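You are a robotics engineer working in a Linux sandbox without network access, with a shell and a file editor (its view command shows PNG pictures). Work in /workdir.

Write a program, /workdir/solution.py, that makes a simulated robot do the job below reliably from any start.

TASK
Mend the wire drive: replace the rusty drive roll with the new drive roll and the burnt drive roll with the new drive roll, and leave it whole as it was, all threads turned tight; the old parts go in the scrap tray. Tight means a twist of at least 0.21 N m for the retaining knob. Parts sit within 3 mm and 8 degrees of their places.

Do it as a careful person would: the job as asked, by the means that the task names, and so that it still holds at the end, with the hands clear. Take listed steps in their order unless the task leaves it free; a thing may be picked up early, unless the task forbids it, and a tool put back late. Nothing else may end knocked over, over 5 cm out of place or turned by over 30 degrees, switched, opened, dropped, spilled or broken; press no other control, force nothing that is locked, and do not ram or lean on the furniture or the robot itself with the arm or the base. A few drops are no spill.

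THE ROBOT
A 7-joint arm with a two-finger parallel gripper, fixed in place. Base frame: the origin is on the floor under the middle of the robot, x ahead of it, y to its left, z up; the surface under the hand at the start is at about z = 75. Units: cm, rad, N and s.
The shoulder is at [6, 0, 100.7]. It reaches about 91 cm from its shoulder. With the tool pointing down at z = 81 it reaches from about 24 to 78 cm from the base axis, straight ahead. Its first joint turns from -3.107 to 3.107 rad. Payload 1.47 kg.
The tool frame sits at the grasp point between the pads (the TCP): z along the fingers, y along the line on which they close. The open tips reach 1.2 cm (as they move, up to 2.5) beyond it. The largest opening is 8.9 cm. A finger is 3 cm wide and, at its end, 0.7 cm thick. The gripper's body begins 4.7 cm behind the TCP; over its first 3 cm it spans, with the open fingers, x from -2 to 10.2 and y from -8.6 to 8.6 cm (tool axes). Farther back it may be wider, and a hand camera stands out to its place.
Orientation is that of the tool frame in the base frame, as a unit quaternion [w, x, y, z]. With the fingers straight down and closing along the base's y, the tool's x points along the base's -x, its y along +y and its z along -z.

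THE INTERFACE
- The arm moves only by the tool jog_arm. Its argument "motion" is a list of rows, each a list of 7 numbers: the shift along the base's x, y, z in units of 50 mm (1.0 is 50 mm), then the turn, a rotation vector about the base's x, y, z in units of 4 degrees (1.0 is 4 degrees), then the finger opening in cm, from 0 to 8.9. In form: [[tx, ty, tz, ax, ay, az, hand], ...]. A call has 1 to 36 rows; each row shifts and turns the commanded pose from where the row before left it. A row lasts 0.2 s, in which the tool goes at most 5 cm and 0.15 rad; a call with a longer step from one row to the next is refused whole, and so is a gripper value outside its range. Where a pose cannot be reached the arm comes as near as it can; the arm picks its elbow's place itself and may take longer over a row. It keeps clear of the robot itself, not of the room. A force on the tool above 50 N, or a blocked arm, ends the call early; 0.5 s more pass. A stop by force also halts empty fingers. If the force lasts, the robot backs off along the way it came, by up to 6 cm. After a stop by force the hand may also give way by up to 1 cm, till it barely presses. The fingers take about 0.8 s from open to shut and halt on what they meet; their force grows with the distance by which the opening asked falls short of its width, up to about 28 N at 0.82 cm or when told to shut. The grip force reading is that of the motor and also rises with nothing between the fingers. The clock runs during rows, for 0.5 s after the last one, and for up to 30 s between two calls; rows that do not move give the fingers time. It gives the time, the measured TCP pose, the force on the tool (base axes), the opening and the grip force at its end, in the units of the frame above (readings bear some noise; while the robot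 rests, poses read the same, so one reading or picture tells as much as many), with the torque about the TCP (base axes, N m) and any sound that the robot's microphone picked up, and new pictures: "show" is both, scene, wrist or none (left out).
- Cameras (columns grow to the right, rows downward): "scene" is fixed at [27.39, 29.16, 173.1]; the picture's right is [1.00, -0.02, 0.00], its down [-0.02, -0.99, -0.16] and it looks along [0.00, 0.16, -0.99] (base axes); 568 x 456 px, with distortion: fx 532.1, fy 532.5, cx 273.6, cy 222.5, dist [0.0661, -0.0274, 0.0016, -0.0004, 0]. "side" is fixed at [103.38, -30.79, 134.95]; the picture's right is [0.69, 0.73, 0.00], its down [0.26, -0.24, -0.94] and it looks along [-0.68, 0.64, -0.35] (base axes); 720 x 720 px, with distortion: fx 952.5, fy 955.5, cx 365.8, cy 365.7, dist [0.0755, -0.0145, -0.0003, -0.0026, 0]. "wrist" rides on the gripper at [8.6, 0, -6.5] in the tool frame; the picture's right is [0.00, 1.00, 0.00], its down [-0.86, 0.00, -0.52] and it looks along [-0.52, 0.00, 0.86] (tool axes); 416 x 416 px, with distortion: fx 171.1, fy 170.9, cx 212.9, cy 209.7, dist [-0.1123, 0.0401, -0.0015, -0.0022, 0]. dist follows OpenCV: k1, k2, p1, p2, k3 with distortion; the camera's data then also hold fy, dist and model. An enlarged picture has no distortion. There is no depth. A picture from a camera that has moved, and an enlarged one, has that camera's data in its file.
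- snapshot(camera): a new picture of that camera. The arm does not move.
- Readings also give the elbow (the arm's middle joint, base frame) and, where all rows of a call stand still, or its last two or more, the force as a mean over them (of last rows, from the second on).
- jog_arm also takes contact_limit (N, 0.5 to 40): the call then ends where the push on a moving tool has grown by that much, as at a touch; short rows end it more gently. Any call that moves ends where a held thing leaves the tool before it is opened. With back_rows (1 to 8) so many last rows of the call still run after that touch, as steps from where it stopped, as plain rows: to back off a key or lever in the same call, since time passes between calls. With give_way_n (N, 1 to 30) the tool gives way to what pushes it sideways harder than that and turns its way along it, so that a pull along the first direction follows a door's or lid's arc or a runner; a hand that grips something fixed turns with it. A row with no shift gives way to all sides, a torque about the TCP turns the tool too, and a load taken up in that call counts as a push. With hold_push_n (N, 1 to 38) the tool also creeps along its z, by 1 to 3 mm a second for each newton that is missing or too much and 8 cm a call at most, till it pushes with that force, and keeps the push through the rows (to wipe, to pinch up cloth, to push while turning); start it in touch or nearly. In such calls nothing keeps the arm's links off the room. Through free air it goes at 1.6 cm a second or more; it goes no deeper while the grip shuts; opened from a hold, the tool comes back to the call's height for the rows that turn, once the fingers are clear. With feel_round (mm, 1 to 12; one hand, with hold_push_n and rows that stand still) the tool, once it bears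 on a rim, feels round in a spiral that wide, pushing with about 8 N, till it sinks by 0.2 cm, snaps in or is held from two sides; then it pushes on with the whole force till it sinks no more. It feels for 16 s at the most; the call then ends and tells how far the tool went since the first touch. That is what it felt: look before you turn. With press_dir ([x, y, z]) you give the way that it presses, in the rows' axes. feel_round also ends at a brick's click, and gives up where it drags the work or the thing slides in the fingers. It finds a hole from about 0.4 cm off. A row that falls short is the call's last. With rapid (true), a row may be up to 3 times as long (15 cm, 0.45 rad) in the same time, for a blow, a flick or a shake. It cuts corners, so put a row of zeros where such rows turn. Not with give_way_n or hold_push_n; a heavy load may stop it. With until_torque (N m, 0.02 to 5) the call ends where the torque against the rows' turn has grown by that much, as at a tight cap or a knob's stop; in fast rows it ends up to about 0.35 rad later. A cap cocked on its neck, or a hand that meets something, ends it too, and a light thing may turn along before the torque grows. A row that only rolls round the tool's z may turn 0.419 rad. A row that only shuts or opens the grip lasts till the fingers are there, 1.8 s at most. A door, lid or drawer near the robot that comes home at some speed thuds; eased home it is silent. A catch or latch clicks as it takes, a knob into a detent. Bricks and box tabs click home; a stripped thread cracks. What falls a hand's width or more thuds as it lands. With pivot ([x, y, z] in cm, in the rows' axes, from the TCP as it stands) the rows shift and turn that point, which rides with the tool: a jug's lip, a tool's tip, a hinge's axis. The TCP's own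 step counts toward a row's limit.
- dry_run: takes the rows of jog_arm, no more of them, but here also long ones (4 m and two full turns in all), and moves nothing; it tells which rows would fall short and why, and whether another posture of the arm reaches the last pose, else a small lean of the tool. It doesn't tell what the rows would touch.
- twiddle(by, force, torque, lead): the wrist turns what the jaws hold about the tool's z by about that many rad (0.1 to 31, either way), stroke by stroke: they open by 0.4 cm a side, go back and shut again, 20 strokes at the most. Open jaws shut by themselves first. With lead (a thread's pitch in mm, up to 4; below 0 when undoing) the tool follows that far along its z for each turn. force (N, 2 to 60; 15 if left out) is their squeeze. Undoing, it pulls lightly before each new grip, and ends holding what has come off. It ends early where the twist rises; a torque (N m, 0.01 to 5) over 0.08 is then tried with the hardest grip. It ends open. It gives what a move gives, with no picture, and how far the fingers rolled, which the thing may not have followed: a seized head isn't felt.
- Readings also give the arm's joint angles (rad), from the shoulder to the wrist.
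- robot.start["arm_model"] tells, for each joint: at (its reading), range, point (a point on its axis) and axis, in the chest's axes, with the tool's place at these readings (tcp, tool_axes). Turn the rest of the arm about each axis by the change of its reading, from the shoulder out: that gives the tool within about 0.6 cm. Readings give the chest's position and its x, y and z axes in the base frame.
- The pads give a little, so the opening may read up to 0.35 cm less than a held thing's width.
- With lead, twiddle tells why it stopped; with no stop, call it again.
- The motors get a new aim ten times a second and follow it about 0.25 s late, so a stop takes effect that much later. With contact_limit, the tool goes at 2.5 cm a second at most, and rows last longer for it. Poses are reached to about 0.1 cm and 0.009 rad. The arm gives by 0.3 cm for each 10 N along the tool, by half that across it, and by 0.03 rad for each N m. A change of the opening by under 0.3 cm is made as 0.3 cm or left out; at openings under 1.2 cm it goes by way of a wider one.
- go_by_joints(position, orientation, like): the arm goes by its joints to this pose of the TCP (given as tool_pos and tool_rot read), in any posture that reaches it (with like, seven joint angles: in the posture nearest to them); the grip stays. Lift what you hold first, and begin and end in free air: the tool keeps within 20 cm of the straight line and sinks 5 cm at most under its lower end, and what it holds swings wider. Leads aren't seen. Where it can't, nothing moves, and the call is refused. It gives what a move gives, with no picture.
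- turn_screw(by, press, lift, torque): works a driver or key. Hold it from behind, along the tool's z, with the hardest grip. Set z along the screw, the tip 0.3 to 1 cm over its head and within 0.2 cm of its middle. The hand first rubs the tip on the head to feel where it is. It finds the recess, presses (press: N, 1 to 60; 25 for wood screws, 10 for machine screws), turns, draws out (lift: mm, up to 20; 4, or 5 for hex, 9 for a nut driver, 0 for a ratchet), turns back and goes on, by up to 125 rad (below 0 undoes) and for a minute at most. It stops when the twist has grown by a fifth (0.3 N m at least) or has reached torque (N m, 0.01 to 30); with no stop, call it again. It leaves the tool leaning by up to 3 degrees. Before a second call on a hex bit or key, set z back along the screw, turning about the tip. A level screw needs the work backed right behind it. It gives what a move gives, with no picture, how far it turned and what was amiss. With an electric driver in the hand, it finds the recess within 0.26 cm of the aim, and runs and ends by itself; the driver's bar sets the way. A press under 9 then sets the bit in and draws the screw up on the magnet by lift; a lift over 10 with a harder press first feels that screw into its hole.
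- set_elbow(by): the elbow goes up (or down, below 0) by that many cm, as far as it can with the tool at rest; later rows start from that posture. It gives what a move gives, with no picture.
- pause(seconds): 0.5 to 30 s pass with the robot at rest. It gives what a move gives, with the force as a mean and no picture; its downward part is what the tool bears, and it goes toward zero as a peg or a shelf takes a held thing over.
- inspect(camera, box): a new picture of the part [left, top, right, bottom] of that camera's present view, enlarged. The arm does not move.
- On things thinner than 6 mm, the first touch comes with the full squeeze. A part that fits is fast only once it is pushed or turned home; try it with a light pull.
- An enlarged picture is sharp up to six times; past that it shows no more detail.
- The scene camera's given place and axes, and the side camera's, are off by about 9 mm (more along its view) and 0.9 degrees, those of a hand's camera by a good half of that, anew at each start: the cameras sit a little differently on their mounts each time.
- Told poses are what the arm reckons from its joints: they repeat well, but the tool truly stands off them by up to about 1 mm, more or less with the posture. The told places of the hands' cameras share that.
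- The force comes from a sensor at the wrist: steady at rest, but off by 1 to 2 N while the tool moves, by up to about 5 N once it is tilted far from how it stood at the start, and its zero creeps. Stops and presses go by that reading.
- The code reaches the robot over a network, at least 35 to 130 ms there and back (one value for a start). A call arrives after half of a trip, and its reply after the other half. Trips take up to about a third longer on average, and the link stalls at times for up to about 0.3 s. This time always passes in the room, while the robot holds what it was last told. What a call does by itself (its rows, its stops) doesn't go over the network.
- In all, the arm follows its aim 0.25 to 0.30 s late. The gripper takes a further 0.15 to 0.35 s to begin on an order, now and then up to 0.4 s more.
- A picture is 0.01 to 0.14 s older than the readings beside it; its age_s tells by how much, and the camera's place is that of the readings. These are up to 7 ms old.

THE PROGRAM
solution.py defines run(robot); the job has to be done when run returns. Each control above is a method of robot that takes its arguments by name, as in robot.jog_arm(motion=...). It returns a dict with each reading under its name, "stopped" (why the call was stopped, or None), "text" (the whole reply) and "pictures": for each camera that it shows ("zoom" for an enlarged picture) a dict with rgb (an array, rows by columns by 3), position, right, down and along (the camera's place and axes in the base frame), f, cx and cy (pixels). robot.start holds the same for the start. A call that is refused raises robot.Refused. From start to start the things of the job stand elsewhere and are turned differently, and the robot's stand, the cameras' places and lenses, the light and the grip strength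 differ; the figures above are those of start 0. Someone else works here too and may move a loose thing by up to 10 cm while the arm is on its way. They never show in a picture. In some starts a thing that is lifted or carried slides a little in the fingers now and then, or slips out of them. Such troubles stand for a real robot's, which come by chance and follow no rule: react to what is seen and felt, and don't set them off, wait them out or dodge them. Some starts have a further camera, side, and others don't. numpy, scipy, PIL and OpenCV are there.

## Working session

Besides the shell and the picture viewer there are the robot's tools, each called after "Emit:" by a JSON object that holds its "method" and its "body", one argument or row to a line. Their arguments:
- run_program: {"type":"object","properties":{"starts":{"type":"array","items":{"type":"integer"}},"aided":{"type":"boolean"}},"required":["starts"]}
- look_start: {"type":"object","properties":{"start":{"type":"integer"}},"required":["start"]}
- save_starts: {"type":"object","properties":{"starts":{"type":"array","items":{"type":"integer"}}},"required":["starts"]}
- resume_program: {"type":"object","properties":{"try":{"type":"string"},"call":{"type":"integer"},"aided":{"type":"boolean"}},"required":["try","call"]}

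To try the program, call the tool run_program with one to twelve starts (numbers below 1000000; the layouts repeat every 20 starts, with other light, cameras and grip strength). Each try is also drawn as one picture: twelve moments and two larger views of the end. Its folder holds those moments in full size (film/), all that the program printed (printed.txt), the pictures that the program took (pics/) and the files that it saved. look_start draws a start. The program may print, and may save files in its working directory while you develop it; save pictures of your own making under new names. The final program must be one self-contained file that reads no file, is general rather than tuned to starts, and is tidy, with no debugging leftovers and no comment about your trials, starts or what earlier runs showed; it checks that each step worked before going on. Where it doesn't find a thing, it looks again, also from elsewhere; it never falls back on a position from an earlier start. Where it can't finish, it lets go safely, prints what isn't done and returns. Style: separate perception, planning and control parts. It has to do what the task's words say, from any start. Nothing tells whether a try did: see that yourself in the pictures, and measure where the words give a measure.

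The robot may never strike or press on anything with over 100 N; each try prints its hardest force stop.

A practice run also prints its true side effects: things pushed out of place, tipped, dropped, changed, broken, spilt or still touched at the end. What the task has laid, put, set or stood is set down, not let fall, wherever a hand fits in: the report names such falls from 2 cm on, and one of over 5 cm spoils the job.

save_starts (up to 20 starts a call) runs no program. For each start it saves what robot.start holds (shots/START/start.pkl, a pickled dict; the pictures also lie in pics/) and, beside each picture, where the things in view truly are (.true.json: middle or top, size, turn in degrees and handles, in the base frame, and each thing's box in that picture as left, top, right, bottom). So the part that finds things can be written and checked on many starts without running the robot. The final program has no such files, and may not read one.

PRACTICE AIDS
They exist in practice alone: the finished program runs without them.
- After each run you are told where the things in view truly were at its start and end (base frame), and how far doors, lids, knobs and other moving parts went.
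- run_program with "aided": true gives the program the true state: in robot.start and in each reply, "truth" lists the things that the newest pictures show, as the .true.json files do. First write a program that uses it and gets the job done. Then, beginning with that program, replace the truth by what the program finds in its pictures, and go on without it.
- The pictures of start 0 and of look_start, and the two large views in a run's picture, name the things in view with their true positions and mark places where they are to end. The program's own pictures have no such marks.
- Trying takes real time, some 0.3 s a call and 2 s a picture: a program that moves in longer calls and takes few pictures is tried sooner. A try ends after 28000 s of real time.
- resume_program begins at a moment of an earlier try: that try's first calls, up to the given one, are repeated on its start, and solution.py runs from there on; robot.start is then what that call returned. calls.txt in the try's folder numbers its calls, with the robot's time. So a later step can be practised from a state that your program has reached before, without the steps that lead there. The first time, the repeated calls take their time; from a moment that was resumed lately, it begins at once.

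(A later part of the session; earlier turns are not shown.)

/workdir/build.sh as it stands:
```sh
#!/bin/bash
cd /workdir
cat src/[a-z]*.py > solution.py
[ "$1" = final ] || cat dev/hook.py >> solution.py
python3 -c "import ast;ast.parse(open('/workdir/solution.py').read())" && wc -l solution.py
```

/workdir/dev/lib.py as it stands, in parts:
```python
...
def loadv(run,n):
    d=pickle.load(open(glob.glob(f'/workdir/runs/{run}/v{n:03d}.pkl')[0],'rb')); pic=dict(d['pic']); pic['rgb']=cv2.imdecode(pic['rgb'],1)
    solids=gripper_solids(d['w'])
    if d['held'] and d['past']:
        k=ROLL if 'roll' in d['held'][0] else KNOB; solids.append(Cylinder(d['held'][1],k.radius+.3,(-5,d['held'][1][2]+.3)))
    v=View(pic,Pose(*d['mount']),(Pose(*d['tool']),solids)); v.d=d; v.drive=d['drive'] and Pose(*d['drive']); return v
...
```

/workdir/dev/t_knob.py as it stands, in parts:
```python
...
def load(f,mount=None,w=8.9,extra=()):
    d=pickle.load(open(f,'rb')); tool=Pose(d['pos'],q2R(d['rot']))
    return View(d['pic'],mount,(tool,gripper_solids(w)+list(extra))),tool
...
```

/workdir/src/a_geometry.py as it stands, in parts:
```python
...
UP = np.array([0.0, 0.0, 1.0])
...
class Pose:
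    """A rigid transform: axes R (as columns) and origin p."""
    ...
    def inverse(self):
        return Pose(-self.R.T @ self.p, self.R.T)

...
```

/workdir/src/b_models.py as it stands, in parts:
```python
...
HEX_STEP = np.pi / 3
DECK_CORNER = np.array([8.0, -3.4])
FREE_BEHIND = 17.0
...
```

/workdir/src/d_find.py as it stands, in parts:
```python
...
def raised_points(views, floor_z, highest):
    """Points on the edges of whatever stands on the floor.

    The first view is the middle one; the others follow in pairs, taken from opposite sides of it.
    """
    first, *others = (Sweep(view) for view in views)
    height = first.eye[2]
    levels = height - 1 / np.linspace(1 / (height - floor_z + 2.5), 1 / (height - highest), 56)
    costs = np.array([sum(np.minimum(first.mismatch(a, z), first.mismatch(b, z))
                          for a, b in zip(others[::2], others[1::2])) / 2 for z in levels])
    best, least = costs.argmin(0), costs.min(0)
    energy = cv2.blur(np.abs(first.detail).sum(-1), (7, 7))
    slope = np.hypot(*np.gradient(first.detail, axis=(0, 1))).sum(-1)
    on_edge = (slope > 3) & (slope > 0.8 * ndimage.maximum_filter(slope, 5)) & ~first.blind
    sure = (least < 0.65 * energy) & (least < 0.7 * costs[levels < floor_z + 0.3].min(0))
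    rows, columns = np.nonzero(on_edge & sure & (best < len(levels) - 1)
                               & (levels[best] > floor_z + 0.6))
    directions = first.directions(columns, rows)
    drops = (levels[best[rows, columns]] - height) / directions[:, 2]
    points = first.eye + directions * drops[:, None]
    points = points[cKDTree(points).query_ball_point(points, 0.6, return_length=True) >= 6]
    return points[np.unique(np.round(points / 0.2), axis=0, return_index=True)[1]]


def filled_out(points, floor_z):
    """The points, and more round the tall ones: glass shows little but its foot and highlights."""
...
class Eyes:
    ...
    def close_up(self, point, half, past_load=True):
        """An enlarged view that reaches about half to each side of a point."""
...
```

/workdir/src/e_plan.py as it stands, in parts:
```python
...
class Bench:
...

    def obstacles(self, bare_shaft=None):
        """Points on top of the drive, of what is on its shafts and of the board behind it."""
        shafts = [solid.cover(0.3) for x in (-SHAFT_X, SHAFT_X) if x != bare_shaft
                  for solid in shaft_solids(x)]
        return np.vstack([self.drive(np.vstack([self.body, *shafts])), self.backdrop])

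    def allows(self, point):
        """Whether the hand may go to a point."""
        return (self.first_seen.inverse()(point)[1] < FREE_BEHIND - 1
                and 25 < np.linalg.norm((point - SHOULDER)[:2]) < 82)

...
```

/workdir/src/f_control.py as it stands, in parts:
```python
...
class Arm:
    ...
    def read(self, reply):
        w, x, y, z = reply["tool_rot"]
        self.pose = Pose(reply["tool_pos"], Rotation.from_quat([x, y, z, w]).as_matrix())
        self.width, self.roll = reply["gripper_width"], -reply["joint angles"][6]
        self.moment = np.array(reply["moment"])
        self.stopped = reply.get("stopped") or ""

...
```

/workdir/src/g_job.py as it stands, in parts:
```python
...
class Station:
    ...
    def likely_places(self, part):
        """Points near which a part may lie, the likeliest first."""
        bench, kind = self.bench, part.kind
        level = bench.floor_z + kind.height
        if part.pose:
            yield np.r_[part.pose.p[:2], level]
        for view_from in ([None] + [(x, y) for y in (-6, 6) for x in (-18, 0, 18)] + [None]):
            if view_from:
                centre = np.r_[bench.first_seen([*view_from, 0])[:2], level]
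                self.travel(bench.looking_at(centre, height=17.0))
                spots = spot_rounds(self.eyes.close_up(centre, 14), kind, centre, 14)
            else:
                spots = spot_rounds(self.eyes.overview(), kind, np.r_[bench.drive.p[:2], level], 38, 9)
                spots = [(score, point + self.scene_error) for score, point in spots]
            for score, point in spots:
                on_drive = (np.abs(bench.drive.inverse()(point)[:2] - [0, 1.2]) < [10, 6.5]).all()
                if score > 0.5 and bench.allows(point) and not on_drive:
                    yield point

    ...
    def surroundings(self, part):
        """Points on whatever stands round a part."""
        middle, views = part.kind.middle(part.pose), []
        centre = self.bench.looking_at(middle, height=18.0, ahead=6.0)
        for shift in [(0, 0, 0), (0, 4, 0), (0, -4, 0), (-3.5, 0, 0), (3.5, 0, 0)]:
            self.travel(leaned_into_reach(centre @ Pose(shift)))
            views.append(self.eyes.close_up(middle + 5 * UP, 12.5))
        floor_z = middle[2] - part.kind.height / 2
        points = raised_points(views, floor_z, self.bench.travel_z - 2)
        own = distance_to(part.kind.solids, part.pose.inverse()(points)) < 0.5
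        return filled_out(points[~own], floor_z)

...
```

View /workdir/pics/t.png

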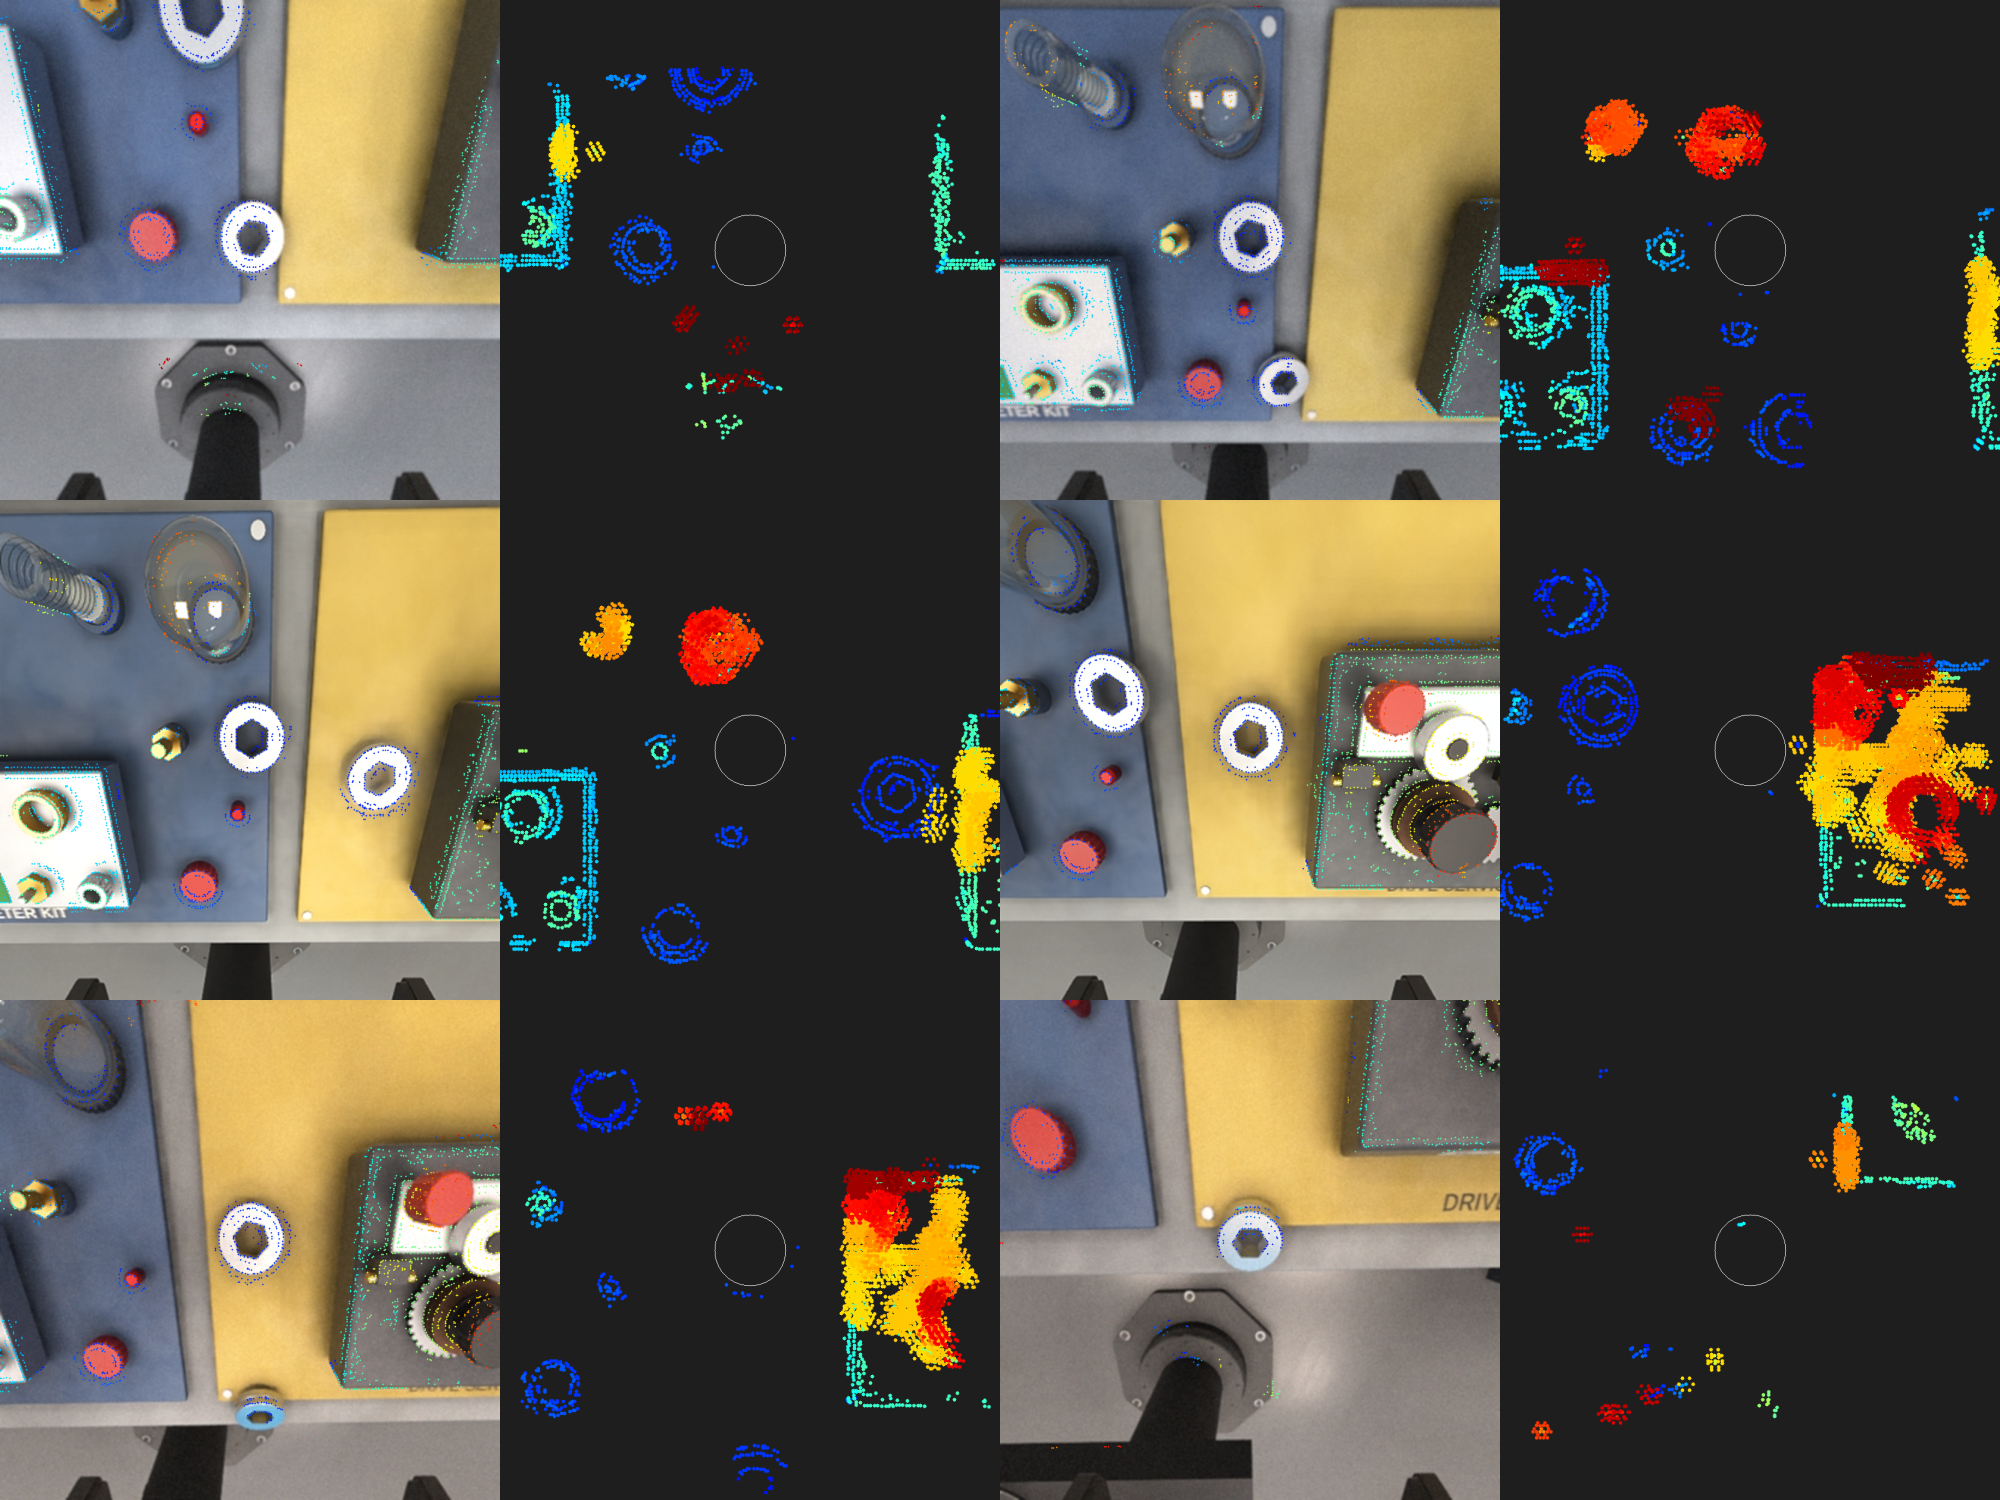

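```bash
cd /workdir && python3 - <<'EOF'
import re
p='/workdir/src/d_find.py'; s=open(p).read()
s=s.replace("""    levels = height - 1 / np.linspace(1 / (height - floor_z + 2.5), 1 / (height - highest), 56)
""","""    levels = height - 1 / np.linspace(1 / height, 1 / (height - highest), 96)
""")
open(p,'w').write(s)
EOF
cat > dev/t_cloud2.py <<'EOF'
exec(open('/workdir/dev/lib.py').read())
from scipy.sparse.csgraph import connected_components
for run in sys.argv[1:]:
    for i in range(2):
        p,R,n=pickle.load(open(f'/workdir/runs/{run}/roll{i}.pkl','rb'))
        part=Pose(p,R)
        V=[loadv(run,k) for k in range(n-4,n+1)]
        fz=p[2]; D=V[0].drive; t=time.time()
        pts=raised_points(V,fz,D.p[2]+6.5)
        loc=D.inverse()(pts)
        off=~((np.abs(loc[:,0])<10.3)&(loc[:,1]>-5.6)&(loc[:,1]<8))
        tall=pts[off&(pts[:,2]>fz+5.8)]
        print(run,i,'roll',D.inverse()(p).round(1),len(pts),'%.1fs'%(time.time()-t),'cam z',V[0].camera.p[2].round(1))
        if len(tall)==0: continue
        T=cKDTree(tall); k,lab=connected_components(T.sparse_distance_matrix(T,1.0).tocsr()+__import__('scipy').sparse.eye(len(tall)))
        for c in range(k):
            q=tall[lab==c]; l=D.inverse()(q)
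            print('     n=%3d'%len(q),'xy',l[:,:2].mean(0).round(1),'z %.1f..%.1f'%(q[:,2].min(),q[:,2].max()))
EOF
python3 dev/t_cloud2.py 015_start1 015_start11 015_start17 015_start5 015_start26
```

```text
015_start1 0 roll [-20.6  -4.4  -5.8] 1282 2.3s cam z 101.0
015_start1 1 roll [-22.7   5.7  -5.7] 2118 2.4s cam z 101.2
     n= 42 xy [-30.7  12.2] z 81.0..83.6
     n= 65 xy [-24.7  11.3] z 83.2..84.5
     n=  9 xy [-24.4  12.8] z 84.0..85.4
     n=  2 xy [-22.6  12.7] z 84.3..84.3
     n=  3 xy [-22.5  12.9] z 85.9..86.9
015_start11 0 roll [-22.2   5.8  -5.7] 2167 2.4s cam z 101.0
     n=  2 xy [-34.9   5.7] z 80.9..80.9
     n=  2 xy [-31.2  13.1] z 81.6..81.6
     n= 15 xy [-30.8  11.6] z 80.9..82.6
     n=  1 xy [-30.2  13.4] z 80.9..80.9
     n=  8 xy [-29.7  12.2] z 81.6..82.6
     n=100 xy [-24.5  11.7] z 83.4..84.9
     n=  2 xy [-24.5  12.1] z 82.4..82.6
015_start11 1 roll [-13.9   3.4  -5.7] 2239 2.4s cam z 101.0
015_start17 0 roll [-15.5   3.1  -5.8] 1936 2.3s cam z 100.5
     n= 17 xy [-18.   10.5] z 84.0..86.4
015_start17 1 roll [-14.8  -9.3  -5.9] 520 2.2s cam z 100.4
015_start5 0 roll [-15.6  -7.3  -5.8] 831 2.2s cam z 99.5
015_start5 1 roll [-20.3   5.6  -5.7] 1999 2.3s cam z 99.5
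     n= 22 xy [-25.   11.5] z 83.6..84.9
     n= 11 xy [-22.6  11.8] z 83.6..84.4
     n=  3 xy [-23.3  13. ] z 84.0..84.0
     n=  2 xy [-22.4  12.4] z 81.7..81.7
     n=  2 xy [-20.  12.] z 87.1..87.2
     n=  3 xy [-18.3  12.7] z 84.9..85.0
015_start26 0 roll [-17.2  -1.9  -5.8] 1643 2.3s cam z 99.7
     n=  4 xy [-11.7   5.2] z 84.4..85.2
015_start26 1 roll [-18.7   5.5  -5.9] 2330 2.3s cam z 99.6
     n= 43 xy [-24.7  11.4] z 83.1..84.8
     n=  8 xy [-23.6  13. ] z 83.3..84.1
     n=  3 xy [-22.3  11.4] z 84.3..84.3
     n=  3 xy [-21.8  14. ] z 80.8..81.1
     n=  5 xy [-16.6  13.9] z 80.8..81.1
     n=  4 xy [-14.   13.6] z 81.8..82.1
     n=  3 xy [-8.1  8.1] z 81.6..81.6
     n=  6 xy [-12.5  13.1] z 83.1..84.1
     n=  6 xy [-12.7  13.9] z 81.1..81.3
```

```bash
cd /workdir && python3 - <<'EOF'
p='/workdir/src/e_plan.py'; s=open(p).read()
s=s.replace('''    def obstacles(self, bare_shaft=None):
''','''    def over_drive(self, points, margin=0.0):
        return (np.abs(self.drive.inverse()(points)[..., :2] - DECK_MIDDLE) < DECK_HALF + margin).all(-1)

    def obstacles(self, bare_shaft=None):
''')
open(p,'w').write(s)
p='/workdir/src/b_models.py'; s=open(p).read()
s=s.replace('''DECK_CORNER = ''','''DECK_MIDDLE, DECK_HALF = np.array([0.0, 1.2]), np.array([10.0, 6.5])
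DECK_CORNER = ''')
open(p,'w').write(s)
p='/workdir/src/g_job.py'; s=open(p).read()
s=s.replace('''                on_drive = (np.abs(bench.drive.inverse()(point)[:2] - [0, 1.2]) < [10, 6.5]).all()
                if score > 0.5 and bench.allows(point) and not on_drive:
''','''                if score > 0.5 and bench.allows(point) and not bench.over_drive(point):
''')
s=s.replace('''        """Points on whatever stands round a part."""
        middle, views = part.kind.middle(part.pose), []
''','''        """Points on whatever stands round a part, other than the drive."""
        middle, views = part.kind.middle(part.pose), []
        if self.bench.over_drive(middle):
            return np.empty((0, 3))
''')
s=s.replace("self.eyes.close_up(middle + 5 * UP, 12.5)","self.eyes.close_up(middle + 5 * UP, 14.0)")
s=s.replace("return filled_out(points[~own], floor_z)","return filled_out(points[~own & ~self.bench.over_drive(points, 0.6)], floor_z)")
open(p,'w').write(s)
EOF
./build.sh
```

```text
1771 solution.py
```

Emit:
{"method": "run_program", "body": {
  "starts": [1,11,5,17,2,3]
}}

```text
start 1: the program ran to its end; ended at 1135 s after 266 calls; force stops 0; side effects: none; picture: runs/016_start1/film.png
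truly, at the start (base frame, cm): new drive roll middle [3.8, 67.9, 75.7], turned 73.0 degrees; new drive roll middle [6.1, 57.8, 75.6], turned -159.0 degrees; retaining knob middle [22.3, 62.3, 83.6], turned 0.0 degrees; retaining knob middle [30.7, 62.3, 83.6], turned 0.0 degrees; rusty drive roll middle [22.3, 62.3, 81.5], turned 0.0 degrees; burnt drive roll middle [30.7, 62.3, 81.5], turned 0.0 degrees; scrap tray top [44.1, 66.0, 75.4], turned 0.0 degrees; wire drive middle [26.5, 66.5, 79.8], turned 0.0 degrees; red valve knob middle [0.2, 58.0, 75.9], turned 0.0 degrees; red float middle [3.3, 63.5, 75.9], turned 0.0 degrees
truly, at the end (base frame, cm): new drive roll middle [22.3, 62.3, 81.5], turned 180.0 degrees; new drive roll middle [30.7, 62.2, 81.5], turned 120.0 degrees; retaining knob middle [22.3, 62.3, 83.6], turned -50.0 degrees; retaining knob middle [30.7, 62.3, 83.6], turned -11.0 degrees; rusty drive roll middle [44.0, 69.1, 76.1], turned -79.0 degrees; burnt drive roll middle [43.7, 63.3, 76.1], turned -60.0 degrees; scrap tray top [44.1, 66.0, 75.4], turned 0.0 degrees; wire drive middle [26.5, 66.5, 79.8], turned 0.0 degrees; scrap tray middle [44.1, 66.0, 76.2], turned 0.0 degrees; red float middle [3.3, 63.5, 75.9], turned 0.0 degrees; red valve knob middle [0.2, 58.0, 75.9], turned 0.0 degrees; tube cover middle [2.5, 74.0, 80.1], turned 0.0 degrees; hose tail middle [-0.7, 68.0, 77.5], turned 0.0 degrees; wire drive leaflet middle [28.8, 89.4, 87.3], turned 1.0 degrees; bracket top middle [59.2, 54.5, 76.3], turned 90.0 degrees; bracket web middle [59.2, 69.0, 78.1], turned 90.0 degrees
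 clock 1134.8

start 11: the program ran to its end; ended at 1152 s after 262 calls; force stops 0; side effects: none; picture: runs/016_start11/film.png
truly, at the start (base frame, cm): new drive roll middle [4.3, 63.1, 75.7], turned 58.0 degrees; new drive roll middle [12.5, 60.7, 75.7], turned 10.0 degrees; retaining knob middle [22.3, 57.3, 83.6], turned 0.0 degrees; retaining knob middle [30.7, 57.3, 83.6], turned 0.0 degrees; rusty drive roll middle [22.3, 57.3, 81.5], turned 0.0 degrees; burnt drive roll middle [30.7, 57.3, 81.5], turned 0.0 degrees; scrap tray top [44.1, 61.0, 75.4], turned 0.0 degrees; wire drive middle [26.5, 61.5, 79.8], turned 0.0 degrees; red valve knob middle [0.2, 53.0, 75.9], turned 0.0 degrees; red float middle [3.3, 58.5, 75.9], turned 0.0 degrees
truly, at the end (base frame, cm): new drive roll middle [22.4, 57.3, 81.5], turned 60.0 degrees; new drive roll middle [30.8, 57.3, 81.5], turned -60.0 degrees; retaining knob middle [22.3, 57.3, 83.6], turned -18.0 degrees; retaining knob middle [30.7, 57.3, 83.6], turned -29.0 degrees; rusty drive roll middle [43.9, 63.7, 76.1], turned 60.0 degrees; burnt drive roll middle [44.1, 58.2, 76.1], turned -60.0 degrees; scrap tray top [44.1, 61.0, 75.4], turned 0.0 degrees; wire drive middle [26.5, 61.5, 79.8], turned 0.0 degrees; scrap tray middle [44.1, 61.0, 76.2], turned 0.0 degrees; red float middle [3.3, 58.5, 75.9], turned 0.0 degrees; red valve knob middle [0.2, 53.0, 75.9], turned 0.0 degrees; tube cover middle [2.5, 69.0, 80.1], turned 0.0 degrees; hose tail middle [-0.7, 63.0, 77.5], turned 0.0 degrees; wire drive leaflet middle [28.5, 84.2, 87.3], turned 0.0 degrees; bracket top middle [59.2, 49.5, 76.3], turned 90.0 degrees; bracket web middle [59.2, 64.0, 78.1], turned 90.0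 degrees
 clock 1152.2

start 5: the program ran to its end; ended at 1130 s after 259 calls; force stops 0; side effects: none; picture: runs/016_start5/film.png
truly, at the start (base frame, cm): new drive roll middle [16.0, 49.9, 75.7], turned 120.0 degrees; new drive roll middle [11.2, 62.8, 75.7], turned -21.0 degrees; retaining knob middle [27.3, 57.3, 83.6], turned 0.0 degrees; retaining knob middle [35.7, 57.3, 83.6], turned 0.0 degrees; rusty drive roll middle [27.3, 57.3, 81.5], turned 0.0 degrees; burnt drive roll middle [35.7, 57.3, 81.5], turned 0.0 degrees; scrap tray top [49.1, 61.0, 75.4], turned 0.0 degrees; flow meter block middle [-10.0, 58.0, 78.3], turned 0.0 degrees; red valve knob middle [5.2, 53.0, 75.9], turned 0.0 degrees; hose tail middle [4.3, 63.0, 77.5], turned 0.0 degrees; red float middle [8.3, 58.5, 75.9], turned 0.0 degrees; pressure gauge middle [-10.0, 69.5, 77.5], turned 0.0 degrees; flow tube middle [1.0, 69.8, 79.2], turned 0.0 degrees; tube cover middle [7.5, 69.0, 80.1], turned 0.0 degrees; sintered filter middle [-16.2, 67.0, 75.9], turned 0.0 degrees; flow tube middle [-21.0, 69.8, 79.2], turned 0.0 degrees
truly, at the end (base frame, cm): new drive roll middle [35.7, 57.3, 81.5], turned 0.0 degrees; new drive roll middle [27.3, 57.3, 81.5], turned -120.0 degrees; retaining knob middle [27.3, 57.3, 83.6], turned -26.0 degrees; retaining knob middle [35.7, 57.3, 83.6], turned -6.0 degrees; rusty drive roll middle [49.3, 64.0, 76.1], turned -79.0 degrees; burnt drive roll middle [49.0, 58.3, 76.1], turned -60.0 degrees; scrap tray top [49.1, 61.0, 75.4], turned 0.0 degrees; wire drive middle [31.5, 61.5, 79.8], turned 0.0 degrees; scrap tray middle [49.1, 61.0, 76.2], turned 0.0 degrees; red float middle [8.3, 58.5, 75.9], turned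 0.0 degrees; red valve knob middle [5.2, 53.0, 75.9], turned 0.0 degrees; tube cover middle [7.5, 69.0, 80.1], turned 0.0 degrees; hose tail middle [4.3, 63.0, 77.5], turned 0.0 degrees; wire drive leaflet middle [33.5, 84.2, 87.3], turned 0.0 degrees; bracket top middle [64.2, 49.5, 76.3], turned 90.0 degrees; bracket web middle [64.2, 64.0, 78.1], turned 90.0 degrees
 clock 1130.0

start 17: the program ran to its end; ended at 1382 s after 638 calls; force stops 0; side effects: none; picture: runs/016_start17/film.png
truly, at the start (base frame, cm): new drive roll middle [16.4, 42.9, 75.5], turned 88.0 degrees; new drive roll middle [15.9, 55.6, 75.7], turned -165.0 degrees; retaining knob middle [27.3, 52.3, 83.6], turned 0.0 degrees; retaining knob middle [35.7, 52.3, 83.6], turned 0.0 degrees; rusty drive roll middle [27.3, 52.3, 81.5], turned 0.0 degrees; burnt drive roll middle [35.7, 52.3, 81.5], turned 0.0 degrees; scrap tray top [49.1, 56.0, 75.4], turned 0.0 degrees; red valve knob middle [5.2, 48.0, 75.9], turned 0.0 degrees; flow meter block middle [-10.0, 53.0, 78.3], turned 0.0 degrees; red float middle [8.3, 53.5, 75.9], turned 0.0 degrees; hose tail middle [4.3, 58.0, 77.5], turned 0.0 degrees; tube cover middle [7.5, 64.0, 80.1], turned 0.0 degrees; flow tube middle [1.0, 64.8, 79.2], turned 0.0 degrees; pressure gauge middle [-10.0, 64.5, 77.5], turned 0.0 degrees
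truly, at the end (base frame, cm): new drive roll middle [16.4, 42.9, 75.5], turned 88.0 degrees; new drive roll middle [27.3, 52.3, 81.5], turned 60.0 degrees; retaining knob middle [27.3, 52.3, 83.6], turned -53.0 degrees; retaining knob middle [23.6, 48.9, 81.4], turned -30.0 degrees; rusty drive roll middle [49.1, 59.0, 76.1], turned -70.0 degrees; burnt drive roll middle [49.0, 53.3, 76.1], turned -59.0 degrees; scrap tray top [49.1, 56.0, 75.4], turned 0.0 degrees; wire drive middle [31.5, 56.5, 79.8], turned 0.0 degrees; scrap tray middle [49.1, 56.0, 76.2], turned 0.0 degrees; red float middle [8.3, 53.5, 75.9], turned 0.0 degrees; red valve knob middle [5.2, 48.0, 75.9], turned 0.0 degrees; tube cover middle [7.5, 64.0, 80.1], turned 0.0 degrees; hose tail middle [4.3, 58.0, 77.5], turned 0.0 degrees; wire drive leaflet middle [33.5, 79.2, 87.3], turned 0.0 degrees; bracket top middle [64.2, 44.5, 76.3], turned 90.0 degrees; bracket web middle [64.2, 59.0, 78.1], turned 90.0 degrees
the new drive roll was not found; trying again
the new drive roll was not found; trying again
the new drive roll was not found; trying again
the new drive roll was not found; trying again
the new drive roll was not found; trying again
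the new drive roll was not found; giving up
Stopped: the new drive roll was not found. Not done: replacing the burnt drive roll.
 clock 1381.6

start 2: the program ran to its end; ended at 1119 s after 269 calls; force stops 0; side effects: none; picture: runs/016_start2/film.png
truly, at the start (base frame, cm): new drive roll middle [2.0, 50.5, 75.7], turned -132.0 degrees; new drive roll middle [6.7, 64.8, 75.7], turned -130.0 degrees; retaining knob middle [17.3, 57.3, 83.6], turned 0.0 degrees; retaining knob middle [25.7, 57.3, 83.6], turned 0.0 degrees; rusty drive roll middle [17.3, 57.3, 81.5], turned 0.0 degrees; burnt drive roll middle [25.7, 57.3, 81.5], turned 0.0 degrees; scrap tray top [39.1, 61.0, 75.4], turned 0.0 degrees; bracket top middle [54.2, 49.5, 76.3], turned 90.0 degrees; bracket foot middle [63.2, 53.5, 76.3], turned 90.0 degrees; scrap tray middle [39.1, 61.0, 76.2], turned 0.0 degrees; bracket web middle [54.2, 64.0, 78.1], turned 90.0 degrees
truly, at the end (base frame, cm): new drive roll middle [17.3, 57.3, 81.5], turned 0.0 degrees; new drive roll middle [25.7, 57.3, 81.5], turned 120.0 degrees; retaining knob middle [17.3, 57.3, 83.6], turned -35.0 degrees; retaining knob middle [25.7, 57.3, 83.6], turned 6.0 degrees; rusty drive roll middle [39.2, 63.8, 76.1], turned 60.0 degrees; burnt drive roll middle [39.1, 58.2, 76.1], turned -60.0 degrees; scrap tray top [39.1, 61.0, 75.4], turned 0.0 degrees; wire drive middle [21.5, 61.5, 79.8], turned 0.0 degrees; scrap tray middle [39.1, 61.0, 76.2], turned 0.0 degrees; red float middle [-1.7, 58.5, 75.9], turned 0.0 degrees; red valve knob middle [-4.8, 53.0, 75.9], turned 0.0 degrees; tube cover middle [-2.5, 69.0, 80.1], turned 0.0 degrees; hose tail middle [-5.7, 63.0, 77.5], turned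 0.0 degrees; wire drive leaflet middle [23.5, 84.2, 87.3], turned 0.0 degrees; bracket top middle [54.2, 49.5, 76.3], turned 90.0 degrees; bracket web middle [54.2, 64.0, 78.1], turned 90.0 degrees
 clock 1118.6

start 3: the program ran to its end; ended at 1181 s after 294 calls; force stops 0; side effects: none; picture: runs/016_start3/film.png
truly, at the start (base frame, cm): new drive roll middle [16.2, 46.9, 75.2], turned 46.0 degrees; new drive roll middle [9.3, 59.9, 75.7], turned -111.0 degrees; retaining knob middle [22.3, 57.3, 83.6], turned 0.0 degrees; retaining knob middle [30.7, 57.3, 83.6], turned 0.0 degrees; rusty drive roll middle [22.3, 57.3, 81.5], turned 0.0 degrees; burnt drive roll middle [30.7, 57.3, 81.5], turned 0.0 degrees; scrap tray top [44.1, 61.0, 75.4], turned 0.0 degrees; red valve knob middle [0.2, 53.0, 75.9], turned 0.0 degrees; red float middle [3.3, 58.5, 75.9], turned 0.0 degrees; hose tail middle [-0.7, 63.0, 77.5], turned 0.0 degrees; flow meter block middle [-15.0, 58.0, 78.3], turned 0.0 degrees; tube cover middle [2.5, 69.0, 80.1], turned 0.0 degrees; flow tube middle [-4.0, 69.8, 79.2], turned 0.0 degrees; pressure gauge middle [-15.0, 69.5, 77.5], turned 0.0 degrees; wire drive middle [26.5, 61.5, 79.8], turned 0.0 degrees
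truly, at the end (base frame, cm): new drive roll middle [30.8, 57.3, 81.5], turned 60.0 degrees; new drive roll middle [22.4, 57.3, 81.5], turned -120.0 degrees; retaining knob middle [22.3, 57.3, 83.6], turned -40.0 degrees; retaining knob middle [30.7, 57.3, 83.6], turned -4.0 degrees; rusty drive roll middle [44.2, 63.7, 76.1], turned -69.0 degrees; burnt drive roll middle [44.0, 58.1, 76.1], turned -60.0 degrees; scrap tray top [44.1, 61.0, 75.4], turned 0.0 degrees; wire drive middle [26.5, 61.5, 79.8], turned 0.0 degrees; scrap tray middle [44.1, 61.0, 76.2], turned 0.0 degrees; red float middle [3.3, 58.5, 75.9], turned 0.0 degrees; red valve knob middle [0.2, 53.0, 75.9], turned 0.0 degrees; tube cover middle [2.5, 69.0, 80.1], turned 0.0 degrees; hose tail middle [-0.7, 63.0, 77.5], turned 0.0 degrees; wire drive leaflet middle [28.5, 84.2, 87.3], turned 0.0 degrees; bracket top middle [59.2, 49.5, 76.3], turned 90.0 degrees; bracket web middle [59.2, 64.0, 78.1], turned 90.0 degrees
the views of the wire drive do not agree; trying again
the views of the wire drive do not agree; trying again
 clock 1181.1
```

```bash
cd /workdir; grep -v "   arm" runs/016_start17/log.txt | grep -n -A22 "> mount_roll" | sed -n 24,60p | cut -c1-220; echo; grep -v "   arm" runs/016_start3/log.txt | head -40 | cut -c1-160; grep -h plan_grasp runs/016*/log.txt
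```

```text
--
235: 841.9 > mount_roll new drive roll 4.2
236- 841.9 > find new drive roll
237- 841.9    spot_rounds v53 0.74@(17.6,40.0,76.3) 0.59@(49.9,50.4,76.3) 0.56@(-0.4,46.7,76.3) 0.52@(37.7,54.0,76.3) 0.50@(28.7,54.0,76.3) 0.48@(38.0,49.8,76.3) 0.47@(5.6,55.3,76.3) 0.45@(49.9,56.0,76.3) 0.43@(8.1,61.8,
238- 846.8       text joints allow a turn about the tool's z of: [3.665, -2.793]
239- 846.8    spot_rounds v54 0.59@(16.4,42.7,76.3) 0.38@(12.6,36.6,76.3) 0.1s
240- 846.8    spot_rounds v54 0.44@(13.1,38.8,81.3) 0.39@(16.9,43.7,81.3) 0.1s
241- 846.8    fit_roll_at v55 [16.40 43.20 74.83 y27.4 t26.1] 0.94 0.1s
242- 846.8    roll_state v55 burnt[0.83 1.03 1.14] 0.0s
243- 846.8    fit_roll_at v56 [13.51 40.08 81.77 y18.0 t17.4] 0.38 1.3s
244- 846.8    roll_state v56 new[1.02 1.01 0.97] 0.0s
245- 852.1       text joints allow a turn about the tool's z of: [4.014, -2.618]
246- 852.1    spot_rounds v57 0.82@(49.0,53.2,76.3) 0.65@(49.1,59.1,76.3) 0.1s
247- 852.1    spot_rounds v57 0.45@(48.6,53.8,81.3) 0.41@(49.2,58.7,81.3) 0.1s
248- 852.1    fit_roll_at v58 [48.93 53.30 75.27 y0.2 t0.3] 0.90 0.1s
249- 852.1    roll_state v58 burnt[0.86 0.91 1.23] 0.0s
250- 852.1    fit_roll_at v59 [49.13 58.98 75.26 y-9.9 t0.7] 0.93 0.1s
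251- 852.1    roll_state v59 rusty[1.37 0.94 0.69] 0.0s
252- 852.1    fit_roll_at v60 [48.07 54.15 80.31 y-13.0 t27.4] 0.36 1.3s
253- 852.1    roll_state v60 new[0.96 0.89 1.15] 0.0s
254- 852.1    fit_roll_at v61 [49.30 58.86 75.57 y50.3 t8.9] 0.90 1.3s
255- 852.1    roll_state v61 rusty[1.36 0.94 0.69] 0.0s
256- 860.3       text joints allow a turn about the tool's z of: [2.793, -3.142]
257- 860.3    spot_rounds v62 0.50@(-1.1,48.3,76.3) 0.45@(-6.3,48.4,76.3) 0.1s
--
354: 922.0 > mount_roll new drive roll 4.2
355- 922.0 > find new drive roll
356- 922.0    spot_rounds v104 0.76@(49.9,50.4,76.3) 0.71@(17.6,40.0,76.3) 0.66@(50.1,56.0,76.3) 0.51@(-0.4,46.7,76.3) 0.51@(37.6,54.0,76.3) 0.49@(28.6,54.0,76.3) 0.49@(5.7,55.3,76.3) 0.49@(38.0,49.8,76.3) 0.46@(64.9,38.
357- 933.8       text joints allow a turn about the tool's z of: [4.014, -2.618]
358- 933.8    spot_rounds v105 0.82@(49.0,53.2,76.3) 0.65@(49.1,59.1,76.3) 0.1s
359- 933.8    spot_rounds v105 0.45@(48.5,53.8,81.3) 0.41@(49.0,58.2,81.3) 0.1s
360- 933.8    fit_roll_at v106 [48.93 53.30 75.30 y0.3 t0.3] 0.90 0.2s
361- 933.8    roll_state v106 burnt[0.86 0.91 1.23] 0.0s
362- 933.8    fit_roll_at v107 [49.14 58.99 75.29 y-9.9 t0.6] 0.91 0.1s
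363- 933.8    roll_state v107 rusty[1.36 0.95 0.69] 0.0s
364- 933.8    fit_roll_at v108 [49.06 53.20 80.54 y52.0 t43.2] 0.35 1.3s
365- 933.8    roll_state v108 new[0.96 0.88 1.17] 0.0s

   0.0 > survey
   0.0    spot_drive v0 [25.92 57.37 80.80 y0.0 t0.0] 0.80 0.1s
   3.5       text joints allow a turn about the tool's z of: [3.665, -2.793]
   3.5    fit_drive v1 [26.40 56.90 80.57 y0.1 t0.5] 0.98 0.6s
   5.5       text joints allow a turn about the tool's z of: [3.84, -2.793]
   5.5    fit_drive v2 [26.47 56.96 80.62 y0.1 t0.6] 0.97 0.4s
   7.6       text joints allow a turn about the tool's z of: [4.014, -2.443]
   7.6    fit_drive v3 [26.47 57.03 80.45 y0.3 t0.5] 0.99 0.4s
  11.8       text joints allow a turn about the tool's z of: [5.236, -1.222]
  11.8    fit_drive v4 [26.83 57.21 80.49 y0.3 t0.6] 0.98 0.4s
  13.6       text joints allow a turn about the tool's z of: [5.236, -1.396]
  13.6    fit_drive v5 [26.87 57.19 80.63 y0.1 t0.6] 1.00 0.3s
  19.1       text joints allow a turn about the tool's z of: [2.443, -4.189]
  19.1    fit_drive v6 [26.15 57.28 80.60 y0.1 t0.3] 0.97 0.3s
  20.7       text joints allow a turn about the tool's z of: [1.047, -4.538]
  20.7    fit_drive v7 [26.08 57.36 80.46 y0.4 t0.2] 0.98 0.4s
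  20.7    calibrate v7 [-0.09 -0.21 -0.26][26.52 57.32 80.68 y0.0 t0.1] 0.1s
the views of the wire drive do not agree; trying again
  20.7 > survey
  20.7    spot_drive v7 [50.91 59.66 80.80 y-92.0 t0.0] 0.48 0.1s
  20.7    spot_drive v8 [26.24 57.28 80.80 y0.0 t0.0] 0.67 0.1s
  25.2       text joints allow a turn about the tool's z of: [3.665, -2.618]
  25.2    fit_drive v9 [26.39 56.90 80.59 y0.1 t0.4] 0.98 0.6s
  27.9       text joints allow a turn about the tool's z of: [3.84, -2.793]
  27.9    fit_drive v10 [26.51 56.97 80.71 y0.1 t0.6] 0.98 0.4s
  30.7       text joints allow a turn about the tool's z of: [4.014, -2.443]
  30.7    fit_drive v11 [26.43 57.03 80.45 y0.3 t0.6] 0.99 0.4s
  34.9       text joints allow a turn about the tool's z of: [5.236, -1.047]
  34.9    fit_drive v12 [26.81 57.20 80.50 y0.3 t0.6] 0.98 0.5s
  36.6       text joints allow a turn about the tool's z of: [5.236, -1.396]
  36.6    fit_drive v13 [26.74 57.25 80.62 y0.2 t0.6] 1.00 0.3s
  42.1       text joints allow a turn about the tool's z of: [2.443, -4.189]
  42.1    fit_drive v14 [26.13 57.30 80.59 y0.1 t0.3] 0.98 0.4s
  44.7       text joints allow a turn about the tool's z of: [0.175, -4.538]
  44.7    fit_drive v15 [26.20 57.30 80.47 y0.3 t0.2] 0.99 0.3s
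  44.7    calibrate v15 [-0.11 -0.18 -0.27][26.51 57.31 80.71 y0.5 t0.2] 0.1s
the views of the wire drive do not agree; trying again
  44.7 > survey
  44.7    spot_drive v15 [50.91 59.66 80.80 y-92.0 t0.0] 0.48 0.1s
  44.7    spot_drive v16 [26.34 57.23 80.80 y0.0 t0.0] 0.67 0.1s
 320.4    plan_grasp v25 yaw 320 pitch 0 room 0.45 1.0s
 375.9    plan_grasp v36 yaw 140 pitch 0 room 1.38 0.1s
 871.6    plan_grasp v60 yaw 170 pitch 0 room 0.26 0.4s
 925.7    plan_grasp v71 yaw 45 pitch 0 room 1.45 0.1s
 327.4    plan_grasp v25 yaw 60 pitch 0 room 0.29 1.1s
 379.4    plan_grasp v36 yaw 140 pitch 0 room 1.36 0.2s
 886.7    plan_grasp v60 yaw 165 pitch 0 room 0.77 1.2s
 939.0    plan_grasp v71 yaw 55 pitch 0 room 1.56 0.1s
 321.5    plan_grasp v25 yaw 195 pitch 0 room 0.16 1.2s
 374.9    plan_grasp v36 yaw 140 pitch 0 room 1.36 0.2s
 322.2    plan_grasp v25 yaw 330 pitch 0 room 0.58 0.4s
 375.3    plan_grasp v36 yaw 130 pitch 0 room 1.65 0.1s
 860.0    plan_grasp v60 yaw 205 pitch 0 room 0.17 1.2s
 914.4    plan_grasp v71 yaw 40 pitch 0 room 1.30 0.2s
 376.2    plan_grasp v41 yaw 95 pitch -12 room 0.14 1.0s
 425.9    plan_grasp v52 yaw 135 pitch 0 room 1.37 0.2s
 926.6    plan_grasp v76 yaw 75 pitch 0 room 0.06 0.4s
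 977.0    plan_grasp v87 yaw 45 pitch 0 room 1.36 0.1s
 328.5    plan_grasp v25 yaw 165 pitch 0 room 0.89 1.0s
 380.4    plan_grasp v36 yaw 140 pitch 0 room 1.43 0.1s
 873.0    plan_grasp v60 yaw 205 pitch 0 room 1.56 0.2s
 926.5    plan_grasp v71 yaw 40 pitch 0 room 1.40 0.1s
```

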